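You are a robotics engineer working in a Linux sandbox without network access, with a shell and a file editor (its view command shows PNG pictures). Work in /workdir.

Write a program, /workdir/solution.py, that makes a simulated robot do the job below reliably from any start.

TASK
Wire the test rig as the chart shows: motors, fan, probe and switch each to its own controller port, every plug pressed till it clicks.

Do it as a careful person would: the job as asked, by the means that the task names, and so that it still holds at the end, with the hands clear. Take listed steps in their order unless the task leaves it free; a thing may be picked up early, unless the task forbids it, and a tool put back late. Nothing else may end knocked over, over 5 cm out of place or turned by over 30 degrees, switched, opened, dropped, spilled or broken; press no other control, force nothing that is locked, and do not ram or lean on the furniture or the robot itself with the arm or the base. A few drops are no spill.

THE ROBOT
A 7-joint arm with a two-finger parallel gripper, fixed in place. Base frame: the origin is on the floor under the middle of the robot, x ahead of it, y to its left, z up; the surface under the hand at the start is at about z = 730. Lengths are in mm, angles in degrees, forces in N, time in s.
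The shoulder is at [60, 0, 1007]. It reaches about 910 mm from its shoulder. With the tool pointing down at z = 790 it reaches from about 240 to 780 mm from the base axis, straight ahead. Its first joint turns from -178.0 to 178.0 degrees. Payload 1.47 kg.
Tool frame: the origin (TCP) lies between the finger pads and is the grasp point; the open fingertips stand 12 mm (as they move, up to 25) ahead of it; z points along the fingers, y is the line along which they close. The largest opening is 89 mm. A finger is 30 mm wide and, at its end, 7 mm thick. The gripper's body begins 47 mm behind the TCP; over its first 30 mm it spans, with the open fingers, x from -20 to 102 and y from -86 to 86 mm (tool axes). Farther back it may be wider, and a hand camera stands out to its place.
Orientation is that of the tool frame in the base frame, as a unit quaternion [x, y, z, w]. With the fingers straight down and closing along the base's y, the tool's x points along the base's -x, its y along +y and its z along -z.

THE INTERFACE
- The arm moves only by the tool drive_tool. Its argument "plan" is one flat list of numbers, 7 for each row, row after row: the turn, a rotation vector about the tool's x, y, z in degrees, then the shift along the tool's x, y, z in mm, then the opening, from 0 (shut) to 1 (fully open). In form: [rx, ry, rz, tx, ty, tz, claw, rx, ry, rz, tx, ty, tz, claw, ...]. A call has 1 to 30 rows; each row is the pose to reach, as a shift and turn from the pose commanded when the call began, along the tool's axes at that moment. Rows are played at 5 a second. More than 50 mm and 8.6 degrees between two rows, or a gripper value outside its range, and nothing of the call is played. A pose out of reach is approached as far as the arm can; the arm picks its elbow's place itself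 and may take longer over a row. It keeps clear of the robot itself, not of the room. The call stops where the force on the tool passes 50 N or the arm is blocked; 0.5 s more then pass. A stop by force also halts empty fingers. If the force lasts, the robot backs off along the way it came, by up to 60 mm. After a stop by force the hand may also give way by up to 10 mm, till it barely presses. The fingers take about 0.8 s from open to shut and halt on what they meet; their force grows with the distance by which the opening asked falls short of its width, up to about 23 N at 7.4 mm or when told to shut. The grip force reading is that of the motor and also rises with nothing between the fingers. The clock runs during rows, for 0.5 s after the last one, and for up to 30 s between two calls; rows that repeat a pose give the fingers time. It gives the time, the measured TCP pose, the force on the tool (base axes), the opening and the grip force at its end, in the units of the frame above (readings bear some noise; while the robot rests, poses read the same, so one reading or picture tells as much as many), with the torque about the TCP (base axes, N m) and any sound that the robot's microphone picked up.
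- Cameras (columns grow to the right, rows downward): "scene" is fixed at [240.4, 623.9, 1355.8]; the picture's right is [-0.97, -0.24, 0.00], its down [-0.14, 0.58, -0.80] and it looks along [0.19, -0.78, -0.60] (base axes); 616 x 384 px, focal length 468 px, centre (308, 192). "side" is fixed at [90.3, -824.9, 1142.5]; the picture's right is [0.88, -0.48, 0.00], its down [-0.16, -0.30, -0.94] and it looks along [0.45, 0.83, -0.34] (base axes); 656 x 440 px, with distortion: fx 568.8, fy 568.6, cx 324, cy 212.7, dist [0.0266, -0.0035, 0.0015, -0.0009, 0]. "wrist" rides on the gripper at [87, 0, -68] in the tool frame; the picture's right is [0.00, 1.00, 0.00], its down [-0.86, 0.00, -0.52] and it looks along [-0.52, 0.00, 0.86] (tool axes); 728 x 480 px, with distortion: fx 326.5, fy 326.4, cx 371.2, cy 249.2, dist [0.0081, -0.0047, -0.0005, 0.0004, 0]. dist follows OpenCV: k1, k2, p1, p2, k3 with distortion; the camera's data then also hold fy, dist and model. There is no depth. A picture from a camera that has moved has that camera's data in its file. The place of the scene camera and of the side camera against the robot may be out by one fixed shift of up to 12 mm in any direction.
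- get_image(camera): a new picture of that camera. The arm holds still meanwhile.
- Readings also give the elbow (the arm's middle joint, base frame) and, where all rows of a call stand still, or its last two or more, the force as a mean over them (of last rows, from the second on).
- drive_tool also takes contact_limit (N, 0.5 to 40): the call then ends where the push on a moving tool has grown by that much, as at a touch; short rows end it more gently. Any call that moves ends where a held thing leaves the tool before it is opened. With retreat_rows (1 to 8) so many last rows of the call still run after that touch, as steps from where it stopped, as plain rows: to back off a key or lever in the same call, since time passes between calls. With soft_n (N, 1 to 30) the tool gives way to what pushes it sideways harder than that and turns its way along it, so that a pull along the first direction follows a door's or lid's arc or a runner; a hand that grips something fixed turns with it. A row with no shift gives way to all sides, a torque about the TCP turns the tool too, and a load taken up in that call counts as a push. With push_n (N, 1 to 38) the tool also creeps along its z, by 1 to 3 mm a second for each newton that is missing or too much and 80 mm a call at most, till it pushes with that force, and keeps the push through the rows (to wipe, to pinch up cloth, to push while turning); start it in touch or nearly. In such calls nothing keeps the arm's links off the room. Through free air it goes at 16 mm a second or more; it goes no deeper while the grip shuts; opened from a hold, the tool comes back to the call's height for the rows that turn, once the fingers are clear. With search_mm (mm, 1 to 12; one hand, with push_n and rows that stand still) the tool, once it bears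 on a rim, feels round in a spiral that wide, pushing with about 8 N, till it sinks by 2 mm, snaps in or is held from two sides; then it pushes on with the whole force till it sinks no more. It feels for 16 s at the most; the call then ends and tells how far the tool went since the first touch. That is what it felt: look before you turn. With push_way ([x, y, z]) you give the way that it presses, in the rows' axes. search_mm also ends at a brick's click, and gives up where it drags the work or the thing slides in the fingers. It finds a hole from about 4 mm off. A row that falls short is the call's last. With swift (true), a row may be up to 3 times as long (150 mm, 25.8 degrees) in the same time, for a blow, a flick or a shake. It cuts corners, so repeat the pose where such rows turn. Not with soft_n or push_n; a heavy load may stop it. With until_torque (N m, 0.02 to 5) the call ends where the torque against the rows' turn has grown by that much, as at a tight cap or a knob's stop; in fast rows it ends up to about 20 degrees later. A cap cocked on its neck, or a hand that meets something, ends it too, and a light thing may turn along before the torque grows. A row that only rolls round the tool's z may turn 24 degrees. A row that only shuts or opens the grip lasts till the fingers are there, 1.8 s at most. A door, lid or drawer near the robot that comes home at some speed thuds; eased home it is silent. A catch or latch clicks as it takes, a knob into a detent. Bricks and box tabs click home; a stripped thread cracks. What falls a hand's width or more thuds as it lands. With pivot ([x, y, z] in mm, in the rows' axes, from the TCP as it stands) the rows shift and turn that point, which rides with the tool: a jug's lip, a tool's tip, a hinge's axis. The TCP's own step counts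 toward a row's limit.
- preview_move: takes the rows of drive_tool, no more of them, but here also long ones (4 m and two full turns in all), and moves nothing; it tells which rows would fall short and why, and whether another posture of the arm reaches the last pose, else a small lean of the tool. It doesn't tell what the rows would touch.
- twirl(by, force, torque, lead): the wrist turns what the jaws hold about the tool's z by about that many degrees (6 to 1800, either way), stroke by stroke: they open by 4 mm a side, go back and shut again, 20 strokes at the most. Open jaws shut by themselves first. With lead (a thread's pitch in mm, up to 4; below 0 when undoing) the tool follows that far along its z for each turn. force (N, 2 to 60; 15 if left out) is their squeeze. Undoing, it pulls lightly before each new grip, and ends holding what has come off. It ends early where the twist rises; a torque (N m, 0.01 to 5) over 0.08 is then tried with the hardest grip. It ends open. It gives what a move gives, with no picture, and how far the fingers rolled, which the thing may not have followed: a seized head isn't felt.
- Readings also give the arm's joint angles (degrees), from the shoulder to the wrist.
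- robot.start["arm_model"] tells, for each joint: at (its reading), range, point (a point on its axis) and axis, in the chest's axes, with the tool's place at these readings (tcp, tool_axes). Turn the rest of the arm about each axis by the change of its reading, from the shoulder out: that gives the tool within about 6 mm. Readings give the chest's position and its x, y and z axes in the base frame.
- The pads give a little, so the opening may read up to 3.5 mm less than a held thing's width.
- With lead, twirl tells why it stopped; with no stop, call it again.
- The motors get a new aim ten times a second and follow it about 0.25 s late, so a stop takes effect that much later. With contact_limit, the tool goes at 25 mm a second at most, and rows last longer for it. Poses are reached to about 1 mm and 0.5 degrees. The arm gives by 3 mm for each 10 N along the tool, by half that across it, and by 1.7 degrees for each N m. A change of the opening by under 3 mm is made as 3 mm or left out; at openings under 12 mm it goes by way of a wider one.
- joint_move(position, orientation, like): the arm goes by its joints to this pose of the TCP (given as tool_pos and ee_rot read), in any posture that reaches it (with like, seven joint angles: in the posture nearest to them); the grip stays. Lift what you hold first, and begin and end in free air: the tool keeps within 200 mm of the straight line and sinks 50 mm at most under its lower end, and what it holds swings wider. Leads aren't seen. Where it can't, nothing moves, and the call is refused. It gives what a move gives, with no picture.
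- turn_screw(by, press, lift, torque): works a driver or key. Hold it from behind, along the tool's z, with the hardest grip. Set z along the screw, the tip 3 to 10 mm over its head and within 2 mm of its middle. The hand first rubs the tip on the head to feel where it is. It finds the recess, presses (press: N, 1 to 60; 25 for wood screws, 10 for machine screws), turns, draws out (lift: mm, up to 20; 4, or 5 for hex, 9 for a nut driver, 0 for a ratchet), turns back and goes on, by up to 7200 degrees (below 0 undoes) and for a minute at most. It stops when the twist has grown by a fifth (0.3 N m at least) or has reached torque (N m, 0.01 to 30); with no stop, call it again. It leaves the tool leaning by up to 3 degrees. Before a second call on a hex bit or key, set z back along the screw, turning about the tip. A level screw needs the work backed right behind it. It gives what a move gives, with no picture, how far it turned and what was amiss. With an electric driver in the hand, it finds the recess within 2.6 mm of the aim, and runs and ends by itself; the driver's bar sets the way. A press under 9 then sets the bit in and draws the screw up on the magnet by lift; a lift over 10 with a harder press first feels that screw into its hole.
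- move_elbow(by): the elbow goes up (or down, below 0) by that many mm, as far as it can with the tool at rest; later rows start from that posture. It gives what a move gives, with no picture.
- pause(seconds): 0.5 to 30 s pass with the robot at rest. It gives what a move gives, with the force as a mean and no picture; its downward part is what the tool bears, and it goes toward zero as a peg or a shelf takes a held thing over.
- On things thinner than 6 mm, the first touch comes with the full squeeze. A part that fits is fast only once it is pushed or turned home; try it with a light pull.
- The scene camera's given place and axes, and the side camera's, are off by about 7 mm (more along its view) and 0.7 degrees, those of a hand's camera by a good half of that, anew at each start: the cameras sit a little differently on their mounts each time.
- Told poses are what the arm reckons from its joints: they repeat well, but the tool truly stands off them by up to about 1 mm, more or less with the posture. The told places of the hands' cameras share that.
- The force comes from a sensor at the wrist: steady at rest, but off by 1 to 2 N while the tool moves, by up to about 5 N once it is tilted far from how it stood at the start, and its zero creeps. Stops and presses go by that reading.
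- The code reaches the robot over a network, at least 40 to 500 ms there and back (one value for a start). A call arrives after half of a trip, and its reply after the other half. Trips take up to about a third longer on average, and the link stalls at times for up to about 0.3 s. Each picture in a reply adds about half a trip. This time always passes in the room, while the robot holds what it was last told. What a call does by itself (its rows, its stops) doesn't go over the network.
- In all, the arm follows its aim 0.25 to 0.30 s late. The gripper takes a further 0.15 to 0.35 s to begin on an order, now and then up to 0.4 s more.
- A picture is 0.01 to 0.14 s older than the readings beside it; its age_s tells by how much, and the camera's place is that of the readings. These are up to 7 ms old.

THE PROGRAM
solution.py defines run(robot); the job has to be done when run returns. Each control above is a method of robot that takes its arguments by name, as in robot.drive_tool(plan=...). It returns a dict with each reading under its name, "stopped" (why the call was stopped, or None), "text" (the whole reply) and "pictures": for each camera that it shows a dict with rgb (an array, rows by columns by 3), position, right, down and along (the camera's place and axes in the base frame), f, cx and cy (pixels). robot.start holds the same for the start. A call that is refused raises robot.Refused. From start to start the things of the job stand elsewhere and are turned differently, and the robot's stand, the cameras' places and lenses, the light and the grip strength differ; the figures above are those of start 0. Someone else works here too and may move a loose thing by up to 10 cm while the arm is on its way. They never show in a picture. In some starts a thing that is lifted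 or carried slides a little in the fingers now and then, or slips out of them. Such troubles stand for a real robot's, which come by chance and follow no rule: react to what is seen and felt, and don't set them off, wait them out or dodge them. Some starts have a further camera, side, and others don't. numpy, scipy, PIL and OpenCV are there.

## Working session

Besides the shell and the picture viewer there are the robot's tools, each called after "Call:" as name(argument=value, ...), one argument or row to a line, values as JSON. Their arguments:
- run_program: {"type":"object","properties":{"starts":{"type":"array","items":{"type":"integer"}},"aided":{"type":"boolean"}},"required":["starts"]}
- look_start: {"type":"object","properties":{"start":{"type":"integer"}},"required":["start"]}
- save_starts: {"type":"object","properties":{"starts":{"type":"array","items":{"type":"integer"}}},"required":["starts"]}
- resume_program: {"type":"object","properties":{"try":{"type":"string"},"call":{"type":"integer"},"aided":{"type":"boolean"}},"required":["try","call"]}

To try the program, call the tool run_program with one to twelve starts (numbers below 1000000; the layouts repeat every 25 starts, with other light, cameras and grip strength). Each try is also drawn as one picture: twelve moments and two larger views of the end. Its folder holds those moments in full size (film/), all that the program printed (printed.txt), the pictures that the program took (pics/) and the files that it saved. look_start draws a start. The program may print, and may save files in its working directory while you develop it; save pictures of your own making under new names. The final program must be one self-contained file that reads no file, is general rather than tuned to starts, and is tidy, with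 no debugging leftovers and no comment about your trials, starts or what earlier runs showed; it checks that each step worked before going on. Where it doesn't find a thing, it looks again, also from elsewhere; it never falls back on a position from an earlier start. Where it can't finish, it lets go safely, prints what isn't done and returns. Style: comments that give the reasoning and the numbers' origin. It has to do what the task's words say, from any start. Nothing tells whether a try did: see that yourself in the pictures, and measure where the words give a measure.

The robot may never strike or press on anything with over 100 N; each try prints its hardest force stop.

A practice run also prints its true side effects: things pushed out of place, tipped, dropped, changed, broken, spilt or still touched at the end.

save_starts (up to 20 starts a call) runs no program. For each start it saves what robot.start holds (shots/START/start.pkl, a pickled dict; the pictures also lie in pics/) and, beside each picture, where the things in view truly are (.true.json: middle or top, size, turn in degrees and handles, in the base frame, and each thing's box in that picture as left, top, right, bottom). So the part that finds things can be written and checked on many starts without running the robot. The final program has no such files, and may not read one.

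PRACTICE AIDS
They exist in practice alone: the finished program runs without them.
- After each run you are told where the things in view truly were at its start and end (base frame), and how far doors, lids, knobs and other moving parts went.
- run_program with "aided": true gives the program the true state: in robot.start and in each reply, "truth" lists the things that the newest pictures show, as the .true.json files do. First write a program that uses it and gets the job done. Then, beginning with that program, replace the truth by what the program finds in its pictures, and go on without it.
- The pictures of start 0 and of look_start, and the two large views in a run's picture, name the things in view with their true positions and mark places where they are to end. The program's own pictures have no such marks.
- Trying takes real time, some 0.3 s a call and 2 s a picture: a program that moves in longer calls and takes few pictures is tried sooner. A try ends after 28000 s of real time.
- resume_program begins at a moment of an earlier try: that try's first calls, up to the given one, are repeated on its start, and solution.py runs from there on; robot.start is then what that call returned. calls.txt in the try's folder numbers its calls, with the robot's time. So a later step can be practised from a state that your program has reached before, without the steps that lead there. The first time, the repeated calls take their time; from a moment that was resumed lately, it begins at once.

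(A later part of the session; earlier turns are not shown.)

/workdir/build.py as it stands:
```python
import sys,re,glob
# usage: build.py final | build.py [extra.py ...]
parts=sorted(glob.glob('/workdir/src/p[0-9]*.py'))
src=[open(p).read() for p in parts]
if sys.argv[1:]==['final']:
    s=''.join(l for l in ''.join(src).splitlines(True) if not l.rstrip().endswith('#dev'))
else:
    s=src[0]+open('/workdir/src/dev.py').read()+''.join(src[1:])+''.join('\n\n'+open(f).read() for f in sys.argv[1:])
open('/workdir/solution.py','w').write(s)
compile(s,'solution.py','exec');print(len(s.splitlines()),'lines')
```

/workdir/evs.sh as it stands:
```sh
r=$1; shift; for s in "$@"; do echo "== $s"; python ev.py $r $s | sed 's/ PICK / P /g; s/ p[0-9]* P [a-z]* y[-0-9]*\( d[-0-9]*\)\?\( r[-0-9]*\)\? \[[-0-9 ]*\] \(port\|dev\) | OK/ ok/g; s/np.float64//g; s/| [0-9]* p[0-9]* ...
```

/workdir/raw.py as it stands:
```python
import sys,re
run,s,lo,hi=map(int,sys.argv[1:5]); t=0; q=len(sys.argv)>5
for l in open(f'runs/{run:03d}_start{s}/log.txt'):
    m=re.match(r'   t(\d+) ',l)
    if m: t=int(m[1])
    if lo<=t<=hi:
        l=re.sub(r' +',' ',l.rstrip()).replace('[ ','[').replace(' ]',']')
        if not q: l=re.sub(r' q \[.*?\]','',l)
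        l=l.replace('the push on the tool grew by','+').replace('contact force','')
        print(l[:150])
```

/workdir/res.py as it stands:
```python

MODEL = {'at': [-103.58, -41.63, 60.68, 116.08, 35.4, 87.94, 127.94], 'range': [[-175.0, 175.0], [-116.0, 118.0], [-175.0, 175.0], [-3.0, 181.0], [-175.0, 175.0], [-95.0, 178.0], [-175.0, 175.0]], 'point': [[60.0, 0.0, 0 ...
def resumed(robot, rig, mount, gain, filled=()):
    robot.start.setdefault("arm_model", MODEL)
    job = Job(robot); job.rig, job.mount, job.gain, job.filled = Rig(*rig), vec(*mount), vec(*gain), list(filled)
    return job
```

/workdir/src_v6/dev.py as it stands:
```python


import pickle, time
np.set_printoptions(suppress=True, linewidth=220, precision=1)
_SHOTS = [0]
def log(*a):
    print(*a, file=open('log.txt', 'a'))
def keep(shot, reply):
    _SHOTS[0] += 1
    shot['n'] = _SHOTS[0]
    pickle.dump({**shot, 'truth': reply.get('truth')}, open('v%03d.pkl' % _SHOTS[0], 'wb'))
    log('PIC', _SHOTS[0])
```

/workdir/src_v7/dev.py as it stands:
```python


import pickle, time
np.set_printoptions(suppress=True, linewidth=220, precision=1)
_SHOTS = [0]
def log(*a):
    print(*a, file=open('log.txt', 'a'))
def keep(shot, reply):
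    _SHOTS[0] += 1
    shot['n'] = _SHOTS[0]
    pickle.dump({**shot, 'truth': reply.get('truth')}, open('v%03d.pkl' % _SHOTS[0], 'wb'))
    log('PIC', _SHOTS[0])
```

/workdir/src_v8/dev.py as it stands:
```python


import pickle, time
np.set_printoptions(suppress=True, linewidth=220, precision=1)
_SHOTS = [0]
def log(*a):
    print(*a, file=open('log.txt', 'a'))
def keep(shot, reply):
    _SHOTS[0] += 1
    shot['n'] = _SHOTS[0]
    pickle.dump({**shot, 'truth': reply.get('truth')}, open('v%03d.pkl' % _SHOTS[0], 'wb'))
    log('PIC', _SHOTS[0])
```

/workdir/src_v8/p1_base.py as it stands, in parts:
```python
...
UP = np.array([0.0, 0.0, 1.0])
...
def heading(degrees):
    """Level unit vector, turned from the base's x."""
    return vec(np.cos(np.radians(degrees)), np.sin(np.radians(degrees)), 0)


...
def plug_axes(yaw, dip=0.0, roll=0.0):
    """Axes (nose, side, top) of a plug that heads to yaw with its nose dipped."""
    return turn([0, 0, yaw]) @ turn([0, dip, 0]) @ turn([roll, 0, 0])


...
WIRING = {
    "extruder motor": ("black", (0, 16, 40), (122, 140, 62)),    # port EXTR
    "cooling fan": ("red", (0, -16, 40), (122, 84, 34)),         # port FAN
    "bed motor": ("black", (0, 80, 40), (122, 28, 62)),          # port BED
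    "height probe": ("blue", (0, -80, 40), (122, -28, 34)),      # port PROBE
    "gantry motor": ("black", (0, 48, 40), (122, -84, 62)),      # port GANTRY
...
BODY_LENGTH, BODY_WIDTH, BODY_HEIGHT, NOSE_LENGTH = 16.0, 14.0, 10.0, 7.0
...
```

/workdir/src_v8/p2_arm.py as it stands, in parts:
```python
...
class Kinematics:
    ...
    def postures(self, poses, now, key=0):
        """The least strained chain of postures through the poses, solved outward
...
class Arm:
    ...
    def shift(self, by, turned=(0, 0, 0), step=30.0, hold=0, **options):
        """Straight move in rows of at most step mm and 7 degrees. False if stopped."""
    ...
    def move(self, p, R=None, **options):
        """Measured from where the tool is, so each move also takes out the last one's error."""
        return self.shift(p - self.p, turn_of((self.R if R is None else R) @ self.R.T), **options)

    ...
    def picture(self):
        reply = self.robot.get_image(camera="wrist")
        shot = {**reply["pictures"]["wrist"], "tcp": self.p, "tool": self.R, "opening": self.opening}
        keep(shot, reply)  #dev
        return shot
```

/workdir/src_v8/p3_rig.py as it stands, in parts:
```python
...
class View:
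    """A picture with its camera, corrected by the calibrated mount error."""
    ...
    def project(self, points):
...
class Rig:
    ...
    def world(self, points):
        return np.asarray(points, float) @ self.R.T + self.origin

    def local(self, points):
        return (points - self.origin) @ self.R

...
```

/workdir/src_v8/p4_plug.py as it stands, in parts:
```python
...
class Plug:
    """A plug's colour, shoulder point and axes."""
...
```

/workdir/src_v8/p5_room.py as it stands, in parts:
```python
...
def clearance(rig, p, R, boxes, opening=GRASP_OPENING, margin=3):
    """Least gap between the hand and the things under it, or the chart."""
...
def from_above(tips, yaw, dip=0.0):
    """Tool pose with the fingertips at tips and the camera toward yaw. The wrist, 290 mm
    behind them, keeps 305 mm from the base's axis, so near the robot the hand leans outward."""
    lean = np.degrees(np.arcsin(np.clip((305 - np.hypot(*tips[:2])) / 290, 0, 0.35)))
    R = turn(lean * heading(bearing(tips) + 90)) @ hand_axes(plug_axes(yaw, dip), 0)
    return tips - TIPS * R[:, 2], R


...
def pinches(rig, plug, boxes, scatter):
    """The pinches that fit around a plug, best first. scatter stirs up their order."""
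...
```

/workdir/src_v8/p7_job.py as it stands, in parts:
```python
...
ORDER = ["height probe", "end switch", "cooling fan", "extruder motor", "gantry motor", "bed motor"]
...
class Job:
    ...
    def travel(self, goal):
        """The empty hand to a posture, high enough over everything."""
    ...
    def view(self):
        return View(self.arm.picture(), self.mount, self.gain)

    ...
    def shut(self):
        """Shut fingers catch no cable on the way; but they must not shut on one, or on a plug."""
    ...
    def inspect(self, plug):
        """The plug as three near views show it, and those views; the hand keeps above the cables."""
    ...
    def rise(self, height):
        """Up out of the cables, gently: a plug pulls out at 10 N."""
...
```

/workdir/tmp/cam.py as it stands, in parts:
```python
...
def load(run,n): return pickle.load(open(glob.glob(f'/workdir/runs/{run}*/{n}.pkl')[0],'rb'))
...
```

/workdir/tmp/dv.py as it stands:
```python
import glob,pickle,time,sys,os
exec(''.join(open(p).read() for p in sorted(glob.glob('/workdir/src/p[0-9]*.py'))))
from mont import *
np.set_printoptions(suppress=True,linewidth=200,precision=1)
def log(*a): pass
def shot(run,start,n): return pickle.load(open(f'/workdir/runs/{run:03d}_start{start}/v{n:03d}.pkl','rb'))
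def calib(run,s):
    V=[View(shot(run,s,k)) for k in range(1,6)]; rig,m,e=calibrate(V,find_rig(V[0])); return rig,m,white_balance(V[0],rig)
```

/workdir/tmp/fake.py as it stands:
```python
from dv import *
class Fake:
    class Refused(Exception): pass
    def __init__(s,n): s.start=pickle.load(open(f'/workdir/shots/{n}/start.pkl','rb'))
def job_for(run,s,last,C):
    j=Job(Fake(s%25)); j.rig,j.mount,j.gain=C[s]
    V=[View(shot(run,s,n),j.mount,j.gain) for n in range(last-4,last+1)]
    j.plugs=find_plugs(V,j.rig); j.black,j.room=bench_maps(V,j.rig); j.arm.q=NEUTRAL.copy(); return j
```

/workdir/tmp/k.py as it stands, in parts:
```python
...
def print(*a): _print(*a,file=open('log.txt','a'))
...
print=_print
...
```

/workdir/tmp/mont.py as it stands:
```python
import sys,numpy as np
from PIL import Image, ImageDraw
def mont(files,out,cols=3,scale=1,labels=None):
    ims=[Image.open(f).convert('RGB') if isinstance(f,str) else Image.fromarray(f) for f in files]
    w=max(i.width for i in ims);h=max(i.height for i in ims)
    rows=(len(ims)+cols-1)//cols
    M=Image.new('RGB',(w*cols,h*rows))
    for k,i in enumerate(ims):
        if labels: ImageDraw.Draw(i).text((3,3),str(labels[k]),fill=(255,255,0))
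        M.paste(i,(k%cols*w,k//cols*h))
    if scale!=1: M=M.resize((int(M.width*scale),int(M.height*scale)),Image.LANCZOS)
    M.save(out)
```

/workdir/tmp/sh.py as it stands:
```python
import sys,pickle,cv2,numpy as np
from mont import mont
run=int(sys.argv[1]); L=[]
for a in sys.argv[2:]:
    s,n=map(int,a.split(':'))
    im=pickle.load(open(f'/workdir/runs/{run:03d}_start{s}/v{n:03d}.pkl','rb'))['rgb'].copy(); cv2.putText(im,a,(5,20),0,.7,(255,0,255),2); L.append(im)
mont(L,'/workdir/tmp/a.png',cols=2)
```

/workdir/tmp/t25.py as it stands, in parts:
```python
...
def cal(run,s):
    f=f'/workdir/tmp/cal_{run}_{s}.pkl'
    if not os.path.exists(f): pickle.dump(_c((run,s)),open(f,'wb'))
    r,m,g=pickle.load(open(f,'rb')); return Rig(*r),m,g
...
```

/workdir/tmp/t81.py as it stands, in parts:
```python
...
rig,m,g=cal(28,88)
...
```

```bash
cd /workdir; bash evs.sh 031 98 104 106 | sed 's/np.int64//g'; for s in 100 101 102 107 109 113 115 117 121; do echo "== $s: $(python ev.py 031 $s | tr '|' '\n' | grep -E '!!|HOOKED|SHORT|NOT EMPTY|RECOUNT|SNAG|WIPE|POP|DRAW|insertion False|FORCE|UNWEAVE|SEEN' | cut -c1-70 | tr '\n' '|')"; done
```

```text
== 98
HEIGHT | 52 ok | 148 p26 LAY blu y114 d4 r-1 [-105 190 4] -> -116 [-126 -342 5] | 220 ok | COOLING | 325 p43 !! red does not show from near+ | 415 p66 LAY red y86 d-1 [-178 250 4] -> 117 [-126 242 5] | 462 ok | 563 p83 P red y-110 d-1 r-72 [-210 -162 3] dev | SNAG [7. -2. 0.] | 605 p86 !! red did not go in | 640 p89 LAY red y-155 d7 [-225 -164 5] -> -115 [-126 -292 5] | 697 ok | 792 p103 SEEN 0 aaaaaadll 4 | END | 809 ok | 892 p115 SEEN 0 aaaaaadl 5 | 908 ok | EXTRUDER | 1016 ok | 1111 ok | GANTRY | 1218 p154 LAY bla y-163 d1 r2 [6 -253 3] -> 100 [-128 102 5] | 1290 p161 SEEN 0 aaaad 8 | 1306 ok | 1388 p173 SEEN 0 aaadu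 9 | 1401 p176 LAY bla y-109 d7 r2 [-67 -227 5] -> -127 [-185 -193 5] | 1458 p181 P bla y-113 r19 [-191 -195 7] dev bed ok | 1559 p190 SEEN 0 aad 10 | BED | 1577 p193 LAY bla y-179 d-1 r1 [16 227 3] -> -100 [-128 -162 5] | 1668 ok | 1747 p212 SEEN 0 ad 11 | 1759 p215 LAY bla y-115 d8 r6 [-110 -168 6] -> -127 [-185 -168 5] | 1812 p220 P bla y-117 r18 [-186 -165 6] dev bed ok | 1918 p229 SEEN 0 d 12
== 104
HEIGHT | 62 ok | 169 p26 LAY blu y112 d8 [-100 188 5] -> -128 [-185 -318 5] | 248 ok | END | HEMMED | 372 p43 LAY yel y-94 d-1 r-1 [-148 -175 3] -> -84 [-110 -217 5] | 420 p48 P yel y-85 d1 r-1 [-111 -217 4] port | FORCE STOP | OK | 535 p60 LAY yel y140 d8 r2 [-112 215 4] -> -118 [-146 -318 5] | 614 ok | COOLING | 736 ok | 849 p89 P red y-165 d10 r-3 [-197 -233 4] dev bed ok | EXTRUDER | 980 ok | 1104 p113 P bla y-153 d1 r-1 [-154 -241 3] dev |  WIPE [-11. 0.] | OK | GANTRY | 1241 p125 LAY bla y180 d-2 [-37 -227 3] -> 100 [-128 102 5] | 1331 ok | 1442 p147 LAY bla y-118 d9 [-96 -225 4] -> -122 [-165 -218 5] | 1502 p152 P bla y-106 d1 r53 [-175 -217 7] dev bed ok | BED | 1640 p164 LAY bla y177 r2 [-26 225 3] -> -100 [-128 -162 5] | 1734 ok | 1854 p186 LAY bla y-121 d15 r12 [-105 -149 6] -> -127 [-185 -168 5] | 1874 p188 w14.8 | 1912 p191 P bla y-117 d3 r25 [-188 -166 7] dev bed ok | SEEN 0 12
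== 106
HEIGHT | 52 ok | 154 p26 LAY blu y124 d-3 r-1 [-123 173 2] -> -128 [-185 -318 5] | 226 ok | 315 p40 UNWEAVE red [(-8.4), (-7.3), (-7.3)] | 330 p43 LAY red y-95 r2 [-184 -150 4] -> -59 [-76 -141 5] | EXTRUDER | 395 ok | 508 ok | 596 p75 UNWEAVE red [(-9.2), (-9.2), (-9.1)] | 616 p78 LAY red y-62 d-1 [-77 -142 4] along -3 op 24 -> -92 [-185 -182 5] | END | 686 ok | HEMMED | 787 p100 LAY yel y141 d5 [-193 212 5] along -15 op 24 -> -127 [-185 -293 5] | 807 p102 w0.0 | 807 p102 !! fingers missed yellow | 819 ok | COOLING | 922 ok | 1018 ok | GANTRY | 1114 p141 LAY bla y153 d-2 [85 -247 3] -> 100 [-128 102 5] | 1202 ok | 1296 p163 DRAW bla y100 d5 r-58 [-60 84 9] 90 11 70 | 1330 p166 DRAW bla y98 d7 r-56 [-60 83 9] 90 11 70 | 1364 p169 DRAW bla y100 d4 r-54 [-59 83 7] 90 11 70 | 1397 p172 DRAW bla y100 d5 r-54 [-59 83 7] 90 11 70 | 1431 p175 DRAW bla y99 d5 r-40 [-59 82 9] 90 11 70 | 1465 p178 DRAW bla y99 d7 r-48 [-60 83 8] 90 11 70 | 1498 p181 DRAW bla y98 d6 r-49 [-60 83 7] 90 11 70 | 1533 p184 DRAW bla y98 d5 r-39 [-60 83 8] 90 11 70 | 1567 p187 DRAW bla y98 d4 r-39 [-62 84 7] 90 11 70 | 1601 p190 DRAW bla y99 d2 r-25 [-63 84 6] 90 11 70 | 1636 p193 DRAW bla y101 d3 r-32 [-65 84 7] 90 11 70 | 1672 p196 LAY bla y103 r-22 [-68 84 7] along 15 op 24 -> -127 [-185 -193 5] | 1691 p198 w17.3 | 1727 p198 !! no could be brought home in socket at dev | GANTRY | 1727 p198 !! a was not seen | 1779 p213 P bla y-128 d-4 r-14 [-192 -193 6] dev | 1808 p215  BED gap 0.2 force 19 open 14.0 -> 14.0 |  WIPE [-11. 0.] | OK | BED | 1900 p225 LAY bla y178 d-5 r1 [-11 197 5] along 0 op 24 -> -100 [-128 -162 5] | 1981 p235 P bla y99 r-1 [-133 192 3] port | 2055 p239  insertion False (-1.8, 0) 1 | 2069 p239 !! black did not go in | 2085 p242 P bla y74 d22 r90 [-155 194 10] port | 2113 p244  BED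 gap 0.3 force 15 open 10.1 -> 10.1 | 2130 p245  BED gap 0.8 force 20 open 10.1 -> 10.1 bed ok | 2223 p256 P bla y-98 d-2 [-112 -148 4] dev |  WIPE [-11. 0.] | 2336 p260  insertion False (-3.3, 0) 1 | 2354 p260 !! black did not go in | 2370 ok | SEEN 0 12
== 100:  216 p34 !! fingers did not shut on blue's sides | SEEN 0 12|
== 101:  828 p84 SEEN 0 aaaaaaddu 4 | 1097 p103  insertion False (-0.3, 1.3) 1 | 1118 p103 !! red did not go in | 1713 p166 !! fingers did not shut on black's sides | SEEN 0 12|
== 102: 48 p11 UNWEAVE blue [np.float64(-2.3), np.float64(-0.4)] | HOOKED [577.6 70.7 797.] [1.3 -0.4 0.4] | SEEN 0 12|
== 107:  SEEN 0 12|
== 109:  SEEN 0 12|
== 113:  1661 p164 !! found no way to lay black out+++ | SEEN 0 12|
== 115:   WIPE [-11. 0.] | 1459 p181 !! black did not go in |  WIPE [-11. 0.] | SEEN 0 12|
== 117:  SHORT [428.3 -44.3 947.9] [0.1 -0.2 0.1] | HOOKED [429.6 -13.1 797.1] [-0.1 -0.5 1.4] | SEEN 0 12|
== 121:  812 p97 !! black cannot reach its socket in this grip | 855 p103 !! black cannot reach its socket in this grip | 1430 p161  insertion False (1.2, 0) 1 | 1447 p161 !! black did not go in | SEEN 0 12|
```

```bash
cd /workdir; grep "plug <red" runs/031_start98/log.txt | cut -c1-110 | sed -n '1,40p' | awk '{print}' | tail -22; python raw.py 031 98 583 606 q | cut -c1-140; python raw.py 031 104 420 520 q | grep -B7 -A5 "passed\|over 50\|50 N" | cut -c1-200
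```

```text
  plug <red [269.4 235.1 734. ] y87 d1 r1 s0.99> [-178.7  250.     4. ] 2
  plug <red [ 239.3 -185.9  735.2] y-97 d1 r-4 s0.81> [-209.  -170.9    5.2] 4
  plug <red [270.  234.5 735.3] y87 d1 r1 s0.97> [-178.1  249.4    5.3] 2
  plug <red [ 239.5 -185.5  735.4] y-98 d2 r-4 s0.83> [-208.8 -170.6    5.4] 3
  plug <red [269.4 235.6 733.5] y86 d1 r2 s0.95> [-178.7  250.5    3.5] 2
  plug <red [ 239.4 -185.9  734.9] y-98 d1 r-4 s0.80> [-209.  -171.     4.9] 4
  plug <red [269.9 235.1 735.1] y86 d2 r1 s0.97> [-178.2  250.     5.1] 2
  plug <red [ 239.5 -185.2  735.8] y-97 d2 r-4 s0.83> [-208.8 -170.3    5.8] 3
  plug <red [269.5 235.4 734. ] y86 d1 r2 s0.95> [-178.6  250.3    4. ] 5
  plug <red [ 239.2 -185.6  735.2] y-99 d2 r-5 s0.83> [-209.1 -170.6    5.2] 3
  plug <red [ 236.3 -177.6  733.5] y-105 d-3 r-88 s0.93> [-212.  -162.6    3.5] 4
  plug <red [617.  171.4 734.6] y109 d-3 r64 s0.79> [168.9 186.1   4.6] 1
  plug <red [616.9 171.5 734.6] y108 d-3 r64 s0.79> [168.8 186.3   4.6] 1
  plug <red [615.5 171.  734.8] y116 d-1 r73 s0.70> [167.4 185.7   4.8] 1
  plug <red [617.4 171.2 734.9] y106 d-1 r59 s0.76> [169.3 185.9   4.9] 1
  plug <red [616.8 171.4 734.5] y105 d-4 r65 s0.76> [168.7 186.2   4.5] 1
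  plug <red [616.8 171.6 734.6] y107 d-4 r64 s0.76> [168.7 186.3   4.6] 1
  plug <red [617.5 171.6 734.5] y107 d-4 r64 s0.84> [169.4 186.4   4.5] 1
 t583 [244.7 -160.6 865.6] F [0.6 0.6 0.2] op 30.0 q [116 56 -95 169 0 51 111]
PIC 84
 refind <red [238. -178.6 733.4] y-111 d2 r10 s0.74> [0.6 0.5 0.4]
 t586 [244.5 -161.1 815.1] F [0.5 0.7 0.6] op 30.0 q [104 53 -79 168 3 43 117]
 t588 [244.2 -161.7 774.] F [0.8 0.5 0.5] op 30.0 q [93 54 -66 165 6 36 122]
PIC 85
 refind <red [237.6 -178.5 733.3] y-110 d1 r4 s0.74> [0. -0.5 -0.2]
 t590 [244.1 -160.5 761.2] F [0.9 0.5 0.5] op 30.0 q [91 55 -62 165 6 34 123]
 t592 [243.4 -161. 754.7] F [0.6 0.5 0.6] op 30.0 q [89 56 -60 164 7 33 124] stopped in row 7: the force on the tool changed by
 t593 [243.3 -161.1 754.7] F [0.6 0.7 0.8] op 30.0 q [89 55 -60 164 7 33 124]
 t596 [243.3 -161.3 755.1] F [0.5 0.2 0.4] op 13.7 q [89 55 -60 164 7 33 123] stopped in row 4: the held thing left the tool; th
 grip early -0.9 high 0.0 roll 0 open 13.7
PIC 86
 band 1.0 0.97
 t598 [243.4 -161.3 800.6] F [0.6 0.5 -0.1] op 13.7 q [101 53 -74 168 4 40 118]
 t599 [243.4 -161.5 800.7] F [0.6 0.5 0.5] op 14.1 q [102 56 -73 167 9 40 115]
 t600 [267.9 -143.3 834.4] F [7. -2. 0.] op 14.1 q [114 54 -109 170 27 44 79]
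SNAG [7. -2. 0.]
 t601 [268.3 -142.9 834.7] F [0.1 0.1 -0.2] op 14.1 q [112 59 -105 170 34 47 74]
 t603 [243.4 -161.7 800.4] F [0.3 0.5 0.3] op 14.1 q [104 62 -71 167 20 42 107]
 t605 [242.9 -161.2 756.2] F [0.5 0.7 0.8] op 14.1 q [95 63 -58 164 24 36 111]
TROUBLE the red plug did not go in
 press [-0.5 -0.3] depth 1.3 push 11.6 []
 t487 [528.2 -13.2 800.3] F [-4.8 0.9 12.5] op 13.9 q [-107 -30 114 140 98 19 103]
 press [0.2 -0.1] depth 3.5 push 12.6 []
 t488 [528.6 -13.2 800.3] F [-4. 0.6 15.] op 13.9 q [-107 -30 114 140 97 20 104]
 press [0.6 -0.1] depth 3.5 push 15.1 []
 t490 [529.5 -13. 799.7] F [-3.5 0.2 18.3] op 13.9 q [-107 -30 114 140 98 20 104]
 press [1.5 0.1] depth 4.1 push 18.4 []
 t491 [528.8 -12.9 797.3] F [1.6 -0.3 1.] op 13.9 q [-108 -31 114 140 98 20 104] snap stopped in row 2: the force on the tool passed its
 press [0.8 0.2] depth 6.5 push 1.1 ['snap']
 insertion True (-0.3, 0) 1
SEATED (0, -48, 40) 180
 t493 [528.7 -12.9 797.4] F [0.3 -0.4 0.3] op 24.1 q [-108 -31 114 140 98 20 104]
 t501 [528.7 -13.3 980.4] F [0.5 -0.4 -0.3] op 24.1 q [-69 -38 62 139 56 43 138]
```

```bash
cd /workdir; python raw.py 031 106 1296 1365 | grep -v travel | cut -c1-140; cd tmp; python sh.py 31 106:161 106:163 106:165 106:196
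```

```text
 t1296 [513.5 117. 897.] F [-0.2 -0.1 0.1] op 0.0
PIC 163
 INSPECT <black [537.9 119.5 739.] y100 d5 r-58 s0.79> [-60.2 84.7 9.] 3 moved [-0.1 0.1 -0.5]
DRAW <black [537.9 119.5 739.] y100 d5 r-58 s0.79> [-60.2 84.7 9.] 90 11 70
 t1301 [517.1 157.9 1039.7] F [0.3 -0.1 0.4] op 0.0
 t1304 [526.8 117.7 880.9] F [-0.2 -0.1 -0.2] op 0.0
 t1308 [527.8 117.2 782.9] F [0. 0. 0.3] op 0.0
 t1310 [527.4 117.2 771.4] F [-0.3 -0.1 0.7] op 0.0 stopped in row 8: the force on the tool changed by
 t1316 [459.1 105.4 754.5] F [2.3 0.2 5.3] op 0.0
 t1321 [458.4 105.2 879.6] F [0.1 -0.2 0.] op 0.0
 t1324 [508.3 202.7 1052.7] F [0. -0.4 -0.3] op 0.0
 t1327 [392.5 156.3 896.1] F [0. -0.3 0.1] op 0.0
PIC 164
 t1328 [405.6 46.3 896.2] F [0. 0.1 0.1] op 0.0
PIC 165
 t1330 [479. 111.1 896.4] F [-0.2 0.2 0.] op 0.0
PIC 166
 INSPECT <black [537.8 118.6 739.4] y98 d7 r-56 s0.68> [-60.4 83.8 9.4] 3 moved [34.3 5.3 0.4]
DRAW <black [537.8 118.6 739.4] y98 d7 r-56 s0.68> [-60.4 83.8 9.4] 90 11 70
 t1333 [478.8 111.6 1017.3] F [0. 0.1 -0.2] op 0.0
 t1337 [527.2 116.3 881.6] F [-0.1 0. 0.2] op 0.0
 t1342 [526.3 117.8 783.2] F [0.2 0. 0.3] op 0.0
 t1344 [526.4 117.4 772.4] F [-0.3 0.1 0.9] op 0.0 stopped in row 8: the force on the tool changed by
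 t1349 [457.7 107.3 754.3] F [1.6 0.8 2.6] op 0.0
 t1355 [457. 106.9 880.4] F [0.1 0.1 0.2] op 0.0
 t1358 [508.4 203.2 1052.4] F [-0.2 -0.1 -0.2] op 0.0
 t1360 [391.7 156.2 897.] F [-0.1 -0.1 -0.1] op 0.0
PIC 167
 t1362 [404.9 46.4 896.9] F [-0.1 0. -0.1] op 0.0
PIC 168
 t1364 [478.6 111. 897.] F [-0.3 -0.1 -0.1] op 0.0
PIC 169
 INSPECT <black [538.4 117.7 737.8] y100 d4 r-54 s0.79> [-59.7 83. 7.8] 3 moved [35.3 4.2 -1.6]
DRAW <black [538.4 117.7 737.8] y100 d4 r-54 s0.79> [-59.7 83. 7.8] 90 11 70
```

View /workdir/tmp/a.png

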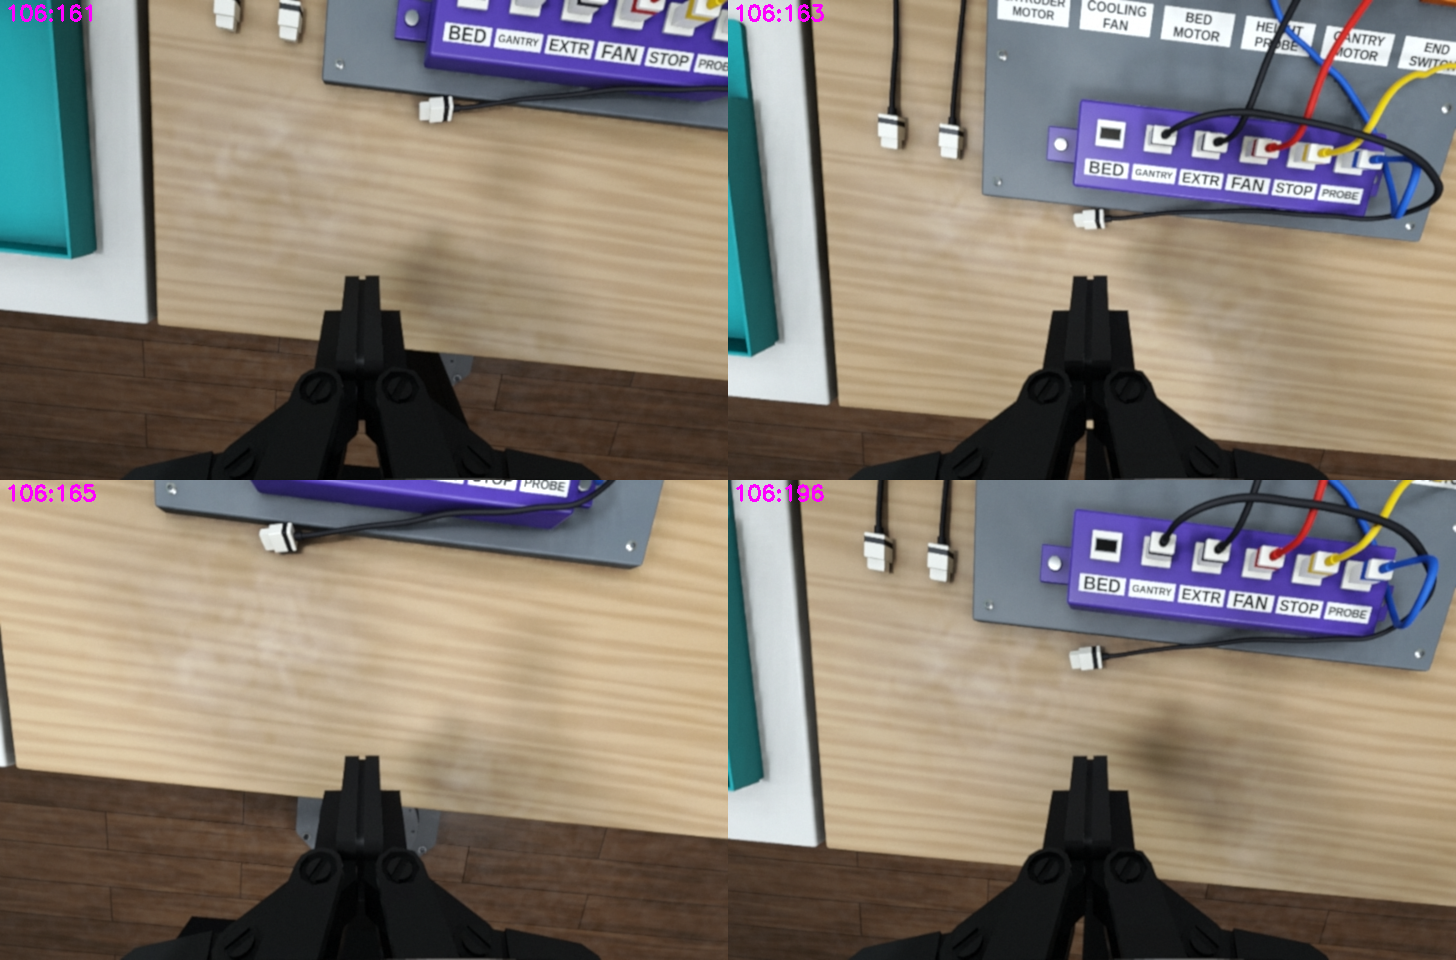

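```bash
cd /workdir; python ev.py 031 106 1100 1300; python raw.py 031 106 1180 1204 | grep "plug\|INSP\|PICK" | cut -c1-120; for d in runs/02[78]_* runs/031_*; do grep -c DRAW $d/log.txt | grep -v "^0" | sed "s|^|$d |"; done; for a in "027 91" "027 77" "027 78" "027 81" "027 83" "027 87" "027 94" "027 82" "027 86" "027 89" "027 75" "027 99"; do python ev.py $a | tr '|' '\n' | grep -A1 DRAW; done; echo; for d in runs/02[78]_* runs/031_*; do r=${d:5:3}; s=${d#*start}; python ev.py $r $s | tr '|' '\n' | grep -A2 -E "LAY bla.*-> -?(100|130|160) " | grep PICK | sed "s/^/$s/" | cut -c1-70; done | awk '{printf "%s;", $0}' | sed 's/ p[0-9]* PICK bla//g; s/ port//g'
```

```text
GANTRY | 1114 p141 LAY bla y153 d-2 [85 -247 3] -> 100 [-128 102 5] | 1202 p151 PICK bla y101 d2 [-127 99 4] port | OK | 1296 p163 DRAW bla y100 d5 r-58 [-60 84 9] 90 11 70
 plug <black [589.5 276.9 733.5] y178 d0 r-2 s1.00> [-8.6 242.2 3.5] 1
 plug <black [530.6 129.3 733.4] y52 d2 r2 s0.83> [-67.5 94.5 3.4] 5
 plug <black [587.3 232.1 735.] y178 d-0 r-2 s1.00> [-10.8 197.3 5.] 1
 plug <black [470. 134. 734.3] y100 d4 r1 s0.87> [-128.2 99.3 4.3] 5
 INSPECT <black [470.7 134.1 734.] y101 d2 r-0 s0.89> [-127.5 99.4 4.] 3 moved [0.7 0.1 -0.3]
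PICK <black [470.7 134.1 734.] y101 d2 r-0 s0.89> [-127.5 99.4 4.] (0, 48, 40)
runs/027_start81 1
runs/031_start106 11
 1534 p191 DRAW bla y95 r-18 [-61 103 6] 90 11 70 
 1570 p194 LAY bla y101 d-1 r-21 [-77 101 6] along 6 op 30 -> -128 [-185 -193 5] 

75 1085 y93 d1 r-3 [-132 103 4] ;75 1456 y82 r1 [-104 193 4] ;77 1256 y98 r-9 [-129 100 5] ;77 1648 y86 d1 [-83 212 4] ;78 1429 y90 d2 [-140 107 4] ;78 1811 y90 d1 [-102 199 3] ;81 1431 y100 d3 [-128 105 4] ;81 2078 y99 r1 [-133 193 4] ;82 1111 y105 d1 r1 [-143 106 4] ;82 1462 y91 d1 r-1 [-106 197 4] ;83 1358 y95 d2 r-3 [-134 103 4] ;83 1905 y91 d-1 r2 [-106 198 3] ;86 1136 y98 r-51 [-136 98 7] ;86 1420 y95 [-117 194 3] ;87 1201 y94 r-1 [-131 102 3] ;87 1550 y69 d-1 r-1 [-47 213 4] ;89 1535 y94 d-1 r-1 [-131 103 4] ;89 1816 y106 d1 r-1 [-162 185 4] ;91 1721 y139 d1 r1 [-188 138 3] ;91 2183 y95 d1 r1 [-169 217 4] ;94 1220 y97 d1 r-3 [-130 102 4] ;94 1616 y100 d1 r3 [-135 188 4] ;99 1179 y99 d1 r-2 [-135 106 4] ;99 1550 y91 d1 r1 [-103 199 4] ;76 1365 y98 d1 r1 [-128 103 4] ;76 1786 y106 d1 r3 [-165 183 4] ;79 1197 y96 d1 [-131 100 3] ;79 1578 y92 d-2 r3 [-111 193 3] ;80 1198 y100 r1 [-129 100 4] ;80 1503 y85 r1 [-115 193 4] ;84 1201 y120 r2 [-166 99 4] ;84 1582 y91 d3 r1 [-106 196 4] ;85 1217 y98 d1 r-3 [-128 102 4] ;85 1526 y86 r2 [-112 190 4] ;88 1619 y100 d3 r-2 [-127 136 4] ;90 1088 y95 d1 r2 [-130 101 4] ;90 1416 y60 d1 r1 [-97 196 4] ;92 1152 y95 d-3 r1 [-135 104 5] ;92 1516 y88 r1 [-93 205 4] ;93 1486 y95 d-1 [-134 104 4] ;93 1933 y86 r-1 [-87 210 4] ;95 1178 y95 r-1 [-132 106 4] ;95 1508 y88 d1 r2 [-100 201 4] ;96 1017 y107 d-2 r-30 [-133 95 7] ;97 1076 y105 d2 r-4 [-136 96 5] ;97 1355 y92 d1 r2 [-112 196 4] ;100 1046 y92 d1 r-2 [-132 104 4] ;100 1391 y82 d1 [-104 194 4] ;101 1572 y96 d1 r1 [-129 103 4] ;101 1998 y107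 r1 [-166 182 4] ;102 1360 y97 r-8 [-131 100 5] ;102 1782 y86 d-1 r-2 [-82 215 4] ;104 1331 y97 d2 r-2 [-131 102 3] ;104 1734 y93 d1 r2 [-112 194 4] ;106 1202 y101 d2 [-127 99 4] ;106 1981 y99 r-1 [-133 192 3] ;107 1289 y105 d-1 r1 [-142 105 4] ;107 1696 y91 r1 [-108 196 4] ;109 1132 y104 d1 r-81 [-140 98 7] ;109 1510 y95 r2 [-118 195 4] ;113 1400 y100 r-2 [-128 102 4] ;113 1982 y75 [-105 216 4] ;115 971 y94 r2 [-131 102 4] ;115 1260 y60 d1 [-98 198 4] ;117 1183 y95 [-135 103 4] ;117 1559 y86 d1 r2 [-91 205 4] ;98 1306 y94 d1 [-133 103 3] ;98 1668 y86 d1 [-88 209 4] ;
```

```bash
cd /workdir; python raw.py 031 98 300 420 | grep -v "travel\|^ t" | cut -c1-110 | grep -v "plug <[by]" | tr '\n' '|' | cut -c1-2200; cd tmp; python sh.py 31 98:41 98:42 98:43 98:40; cd ..; grep -n "def find_plugs" -A52 src/p4*
```

```text
PIC 37|PIC 38|PIC 39|PIC 40|SEEN 0 aaaaaaddll 2| plug <red [269.4 235.6 733.5] y86 d1 r2 s0.95> [-178.7 250.5 3.5] 2| plug <red [239.4 -185.9 734.9] y-98 d1 r-4 s0.80> [-209. -171. 4.9] 4|OVER [[('yellow', 318), ('black', 226)], [('red', 437), ('yellow', 389)]]|WIRE cooling fan 308|PIC 41|refused [-49.1 -85.4 -48.9 175.7 -38.1 72.4 -34.5]|PIC 42|PIC 43|TROUBLE the red plug does not show from near|PIC 44|PIC 45|PIC 46|PIC 47|PIC 48|SEEN 0 aaaaaaddll 2| plug <red [269.9 235.1 735.1] y86 d2 r1 s0.97> [-178.2 250. 5.1] 2| plug <red [239.5 -185.2 735.8] y-97 d2 r-4 s0.83> [-208.8 -170.3 5.8] 3|PIC 49|refused [-49.1 -85.5 -48.6 175.7 -37.7 72.5 -34.6]|PIC 50|PIC 51|TROUBLE the red plug does not show from near|PIC 52|PIC 53|PIC 54|PIC 55|PIC 56|PIC 57|PIC 58|PIC 59|PIC 60|PIC 61|PIC 62|PIC 63|SEEN 1 aaaaaaddll 2| plug <red [269.5 235.4 734.] y86 d1 r2 s0.95> [-178.6 250.3 4.] 5| plug <red [239.2 -185.6 735.2] y-99 d2 r-5 s0.83> [-209.1 -170.6 5.2] 3|PIC 64|PIC 65|PIC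 66| INSPECT <red [269.7 235.3 734.5] y86 d-1 r-0 s1.00> [-178.4 250.2 4.5] 3 moved [0.1 -0.1 0.5]|LAY <red [269.7 235.3 734.5] y86 d-1 r-0 s1.00> [-178.4 250.2 4.5] along 0 op 30 -> 117 [-126.3 242.9 5.]|
226:def find_plugs(views, rig, filled, xs, ys, z, everywhere=True):
227-    """The loose plugs that show on this part of the plan of the level z."""
228-    spots = [(*spot, view) for view in views for spot in spot_plugs(view, xs, ys, z)
229-             if everywhere or not among_devices(rig, spot[1])]
230-    standing = [Plug(None, rig.world(socket), plug_axes(0, 90)) for socket in filled]
231-    plugs = []
232-    for _, top, yaw, view in sorted(spots, key=lambda spot: among_devices(rig, spot[1]) - spot[0])[:12 * len(views) + 30]:
233-        ray = unit(top - view.position)
234-        if all(np.linalg.norm(np.cross(ray, plug.p + 5 * UP - top)) > 9 for plug in plugs):
235-            plug = place_plug(views, view, top, yaw, rig)
236-            if plug and not is_among(plug, plugs + standing):
237-                plugs.append(plug)
238-    return plugs
239-
240-
241-def refind_plug(view, plug):
242-    """The plug in one close view, at the height it is known to have; None if it is gone."""
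243-    xs, ys = (c + np.arange(-65, 65.0) for c in plug.p[:2])
244-    spots = [spot for spot in spot_plugs(view, xs, ys, plug.p[2] + BODY_HEIGHT / 2)
245-             if abs(wrap(spot[2] - plug.yaw)) < 45 and np.linalg.norm(spot[1] - plug.p) < 30]
246-    spots.sort(key=lambda spot: np.linalg.norm(spot[1] - plug.p) / spot[0])
247-    guesses = [Plug(None, top - BODY_HEIGHT / 2 * UP, plug_axes(yaw, plug.dip)) for _, top, yaw in spots[:3]]
248-    for guess in guesses + [plug]:
249-        found = fit_rolled([view], guess.middle, guess.yaw, plug.dip, vec(6, 6, 0.3, 30, 3, 40))
250-        log("  refind", found, (found.middle - plug.middle) @ plug_axes(plug.yaw))  #dev
251-        # A cable across it can falsify the colour of a plug that has not moved at all.
252-        unmoved = np.linalg.norm(found.middle - plug.middle) < 4 and abs(wrap(found.yaw - plug.yaw)) < 15
253-        if found.score > 0.4 if unmoved else found.colour == plug.colour and found.score > 0.55:
254-            return Plug(plug.colour, found.p, found.axes)
255-    return None
256-
257-
258-def band_place(view, face, nose, side, reach):
259-    """How far along the nose from face, a point on a held plug's near face, its shoulder
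260-    is; None if no plug shows. In the hand's shade only the band stays distinct."""
261-    step = 0.1
262-    along = np.arange(-BODY_LENGTH - reach, reach, step) + 0.5
263-    points = face + along[:, None, None] * nose + np.linspace(-3.5, 3.5, 8)[:, None] * side
264-    profile = np.median(sample(view.light, view.project(points)), 1)
265-    body = along[:int((BODY_LENGTH - 2) / step)] + reach
266-    pattern = gaussian_filter(1.0 - ((body > BAND_EDGES[1][0]) & (body < BAND_EDGES[0][0])), 0.5 / step)
267-    windows = np.lib.stride_tricks.sliding_window_view(profile, len(body))
268-    windows = windows - windows.mean(1, keepdims=True)
269-    # Correlation; the added grain keeps a blank stretch from matching.
270-    match = windows @ unit(pattern - pattern.mean()) / np.sqrt((windows ** 2 + 0.03 ** 2).sum(1))
271-    log("   band", round(match.argmax() * step - reach, 1), round(match.max(), 2))  #dev
272-    return match.argmax() * step - reach if match.max() > 0.75 else None
273-
274-
275-# ---------------------------------------------------------------- the cables
276-
277-def bench_maps(views, rig):
278-    """Plans of the bench: for each colour, how much a cell looks like such a cable; and
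```

View /workdir/tmp/a.png

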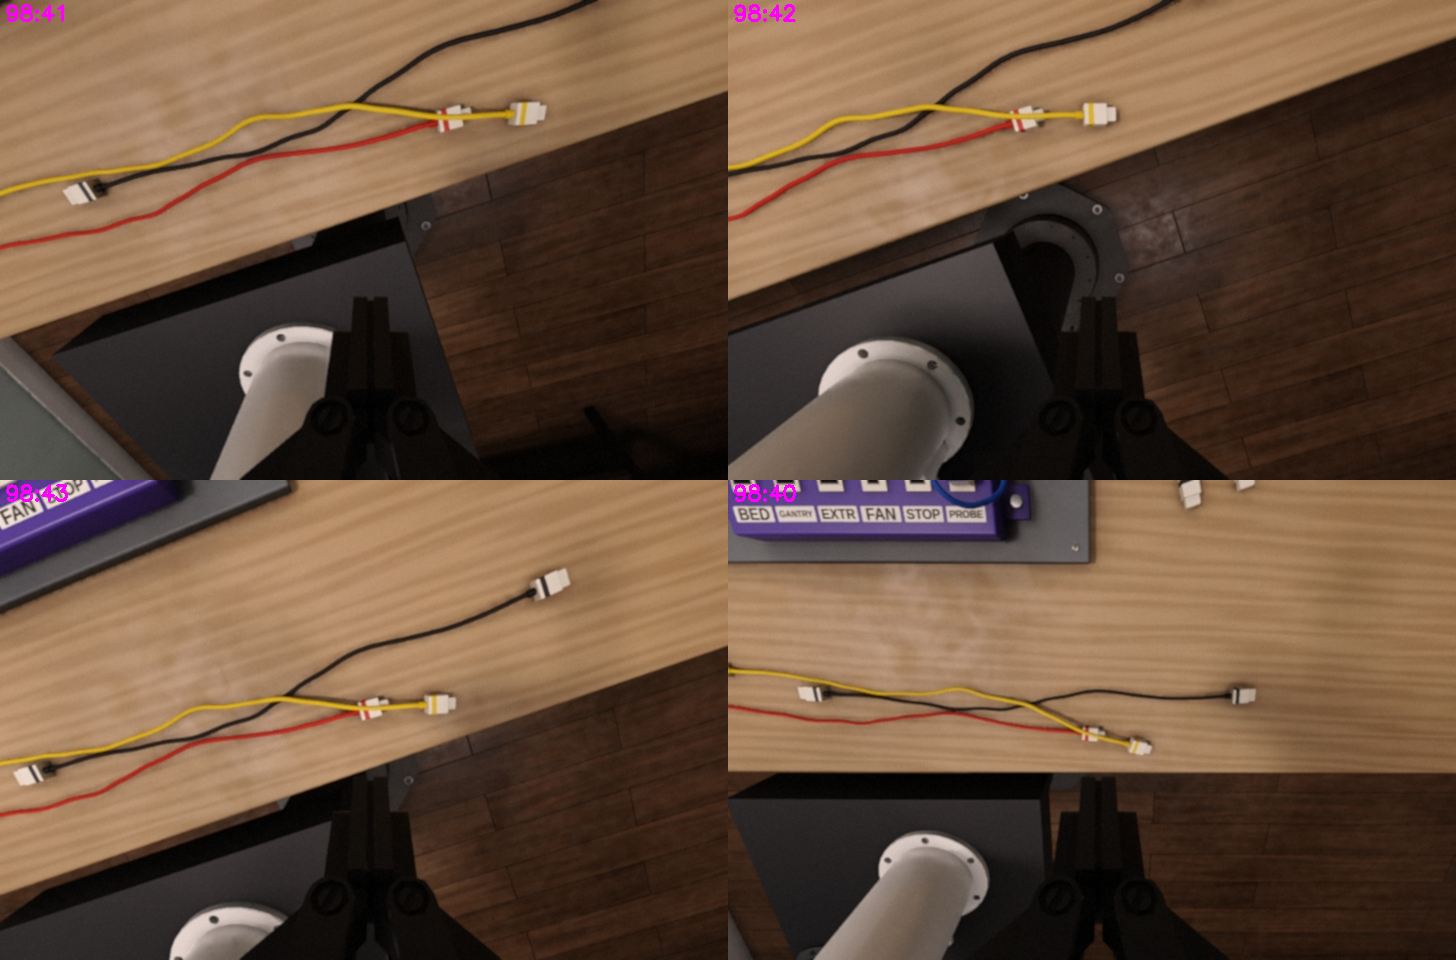

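```bash
cd /workdir; awk '$2>1286 && $2<1303' runs/031_start106/calls.txt; (cd tmp; python -c "from t25 import *; cal(31,106)"); cat > mk106.py <<'E'
import pickle,sys
c=f'CAL = {[x.tolist() for x in pickle.load(open("tmp/cal_31_106.pkl","rb"))]}\n'
open('x106.py','w').write(c+f'VARIANTS = {sys.argv[1]}\n'+'''
def draw_test(job, plug, angle, force, offset, across, length):
    arm, boxes = job.arm, job.boxes(plug)
    top = plug.middle + (BODY_WIDTH if plug.on_side else BODY_HEIGHT) / 2 * UP
    way = heading(plug.yaw + angle)
    for flip in (0, 180):
        p, R = from_above(top + offset * heading(plug.yaw + 90), plug.yaw + across + flip)
        chain = job.kinematics.postures([(p + 110 * UP, R), (p, R), (p + length * way, R)], arm.q)[0]
        if chain: break
    print("clear", clearance(job.rig, p, R, boxes, 0, 1.5))
    job.shut(); job.travel(chain[0])
    arm.move(p + 12 * UP, R, step=15, contact_limit=6)
    arm.move(p - 4 * UP, R, step=2, contact_limit=3)
    zs = [arm.p[2] - 755]
    for k in range(length // 10):
        arm.shift(10 * way, step=3, push_n=force); zs.append(arm.p[2] - 755)
    job.view()
    print(angle, force, offset, across, "z", np.round(zs, 1), arm.force)
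    job.rise(p[2] + 110)

def run(robot):
    W = WIRING
    job = resumed(robot, *CAL, [s for n in ORDER[:4] for s in W[n][1:]] + [W["gantry motor"][1]])
    job.arm.sounds = ["snap"] * len(job.filled)
    plug = Plug("black", job.rig.world((-60, 90, 8)), plug_axes(100))
    for v in VARIANTS + [None]:
        plug = job.inspect(plug)[0]
        print(plug, job.rig.local(plug.middle), len(job.pinches(plug, 0)))
        if v is None or job.rig.local(plug.middle)[0] < -70: break
        draw_test(job, plug, *v)
''')
E
python mk106.py "[(35,4,11,90,50),(30,4,4,0,50),(145,4,11,90,50)]"; python build.py res.py x106.py
```

```text
757 1292.8 s joint_move
758 1292.8 s get_image
759 1294.2 s joint_move
760 1294.3 s get_image
761 1296.0 s joint_move
762 1296.0 s get_image
763 1301.2 s joint_move
2042 lines
```

Call:
resume_program(
  try="031_start106",
  call=761,
)

```text
start 106: the program ran to its end; ended at 1400 s after 58 calls; force stops 0; side effects: none; picture: runs/032_start106/film.png
truly, at the start (base frame, mm): black motor lead middle [699.0, 249.0, 732.0]; motor lead plug middle [589.0, 277.0, 735.0], turned -93.0 degrees; motor lead plug middle [587.0, 233.0, 735.0], turned -93.0 degrees; red fan lead middle [417.0, 95.0, 733.0]; fan lead plug middle [417.0, 306.0, 735.0], turned 180.0 degrees; fan lead plug middle [413.0, -116.0, 735.0], turned -4.0 degrees; black motor lead middle [422.0, 4.0, 735.0]; motor lead plug middle [427.0, 215.0, 742.0], turned 175.0 degrees; motor lead plug middle [436.0, -207.0, 735.0], turned 6.0 degrees; blue probe lead middle [516.0, -30.0, 732.0]; probe lead plug middle [505.0, 181.0, 735.0], turned -177.0 degrees; probe lead plug middle [527.0, -242.0, 735.0], turned 3.0 degrees; black motor lead middle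 [772.0, -282.0, 732.0]; motor lead plug middle [684.0, -212.0, 735.0], turned -117.0 degrees; motor lead plug middle [664.0, -251.0, 735.0], turned -117.0 degrees; yellow switch lead middle [432.0, 84.0, 733.0]
truly, at the end (base frame, mm): black motor lead middle [699.0, 249.0, 732.0]; motor lead plug middle [589.0, 277.0, 735.0], turned -93.0 degrees; motor lead plug middle [587.0, 233.0, 735.0], turned -93.0 degrees; red fan lead middle [718.0, 35.0, 822.0]; fan lead plug middle [721.0, 119.0, 772.0], turned -90.0 degrees; fan lead plug middle [598.0, 19.0, 778.0], turned -90.0 degrees; black motor lead middle [717.0, 81.0, 833.0]; motor lead plug middle [720.0, 175.0, 799.0], turned -90.0 degrees; motor lead plug middle [598.0, 51.0, 777.0], turned -90.0 degrees; blue probe lead middle [651.0, -24.0, 773.0]; probe lead plug middle [721.0, 7.0, 772.0], turned -90.0 degrees; probe lead plug middle [598.0, -45.0, 778.0], turned -88.0 degrees; black motor lead middle [577.0, 9.0, 783.0]; motor lead plug middle [598.0, 83.0, 778.0], turned -90.0 degrees; motor lead plug middle [531.0, 117.0, 738.0], turned -170.0 degrees; yellow switch lead middle [685.0, -106.0, 785.0]
<black [537.6 119.6 737.7] y101 d4 r-57 s0.66> [-60.5  84.8   7.7] 0
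clear 14.665037590501015
35 4 11 90 z [17.1 13.8 13.1  9.4  2.3 -0.6] [ 1.6 -1.9  4.2]
<black [538.9 119.  739.7] y100 d7 r-60 s0.78> [-59.2  84.3   9.7] 2
clear 16.696374250082158
30 4 4 0 z [13.4 12.9 13.2 13.2 11.7  5.2] [-0.3 -0.1  0. ]
<black [535.4 117.  738.8] y102 d6 r-40 s0.86> [-62.8  82.3   8.8] 0
clear 15.795392972686955
145 4 11 90 z [14.8 10.   6.4  0.9 -0.7 -0.5] [1.  2.3 4.1]
<black [531.6 116.5 736.5] y99 d1 r-19 s0.88> [-66.6  81.7   6.5] 0
```

```bash
cd /workdir; grep -c . runs/032_start106/log.txt; ls runs/032_start106/*.pkl | wc -l; cd tmp; python sh.py 32 106:4 106:8 106:12 106:15; cat > t82.py <<'E'
from t25 import *
rig,m,g=cal(31,106)
for k in (4,8,12):
    v=View(shot(32,106,k),m,g); print(k, rig.local(v.picture['tcp']), v.project(rig.world((-60,84,9))))
E
python t82.py
```

```text
78
15
4 [-105.6  116.8   24.4] [269.8 389.7]
8 [-94.9 122.4  30.2] [426.4 383.7]
12 [-91.9  34.6  24.5] [461.3 391.1]
```

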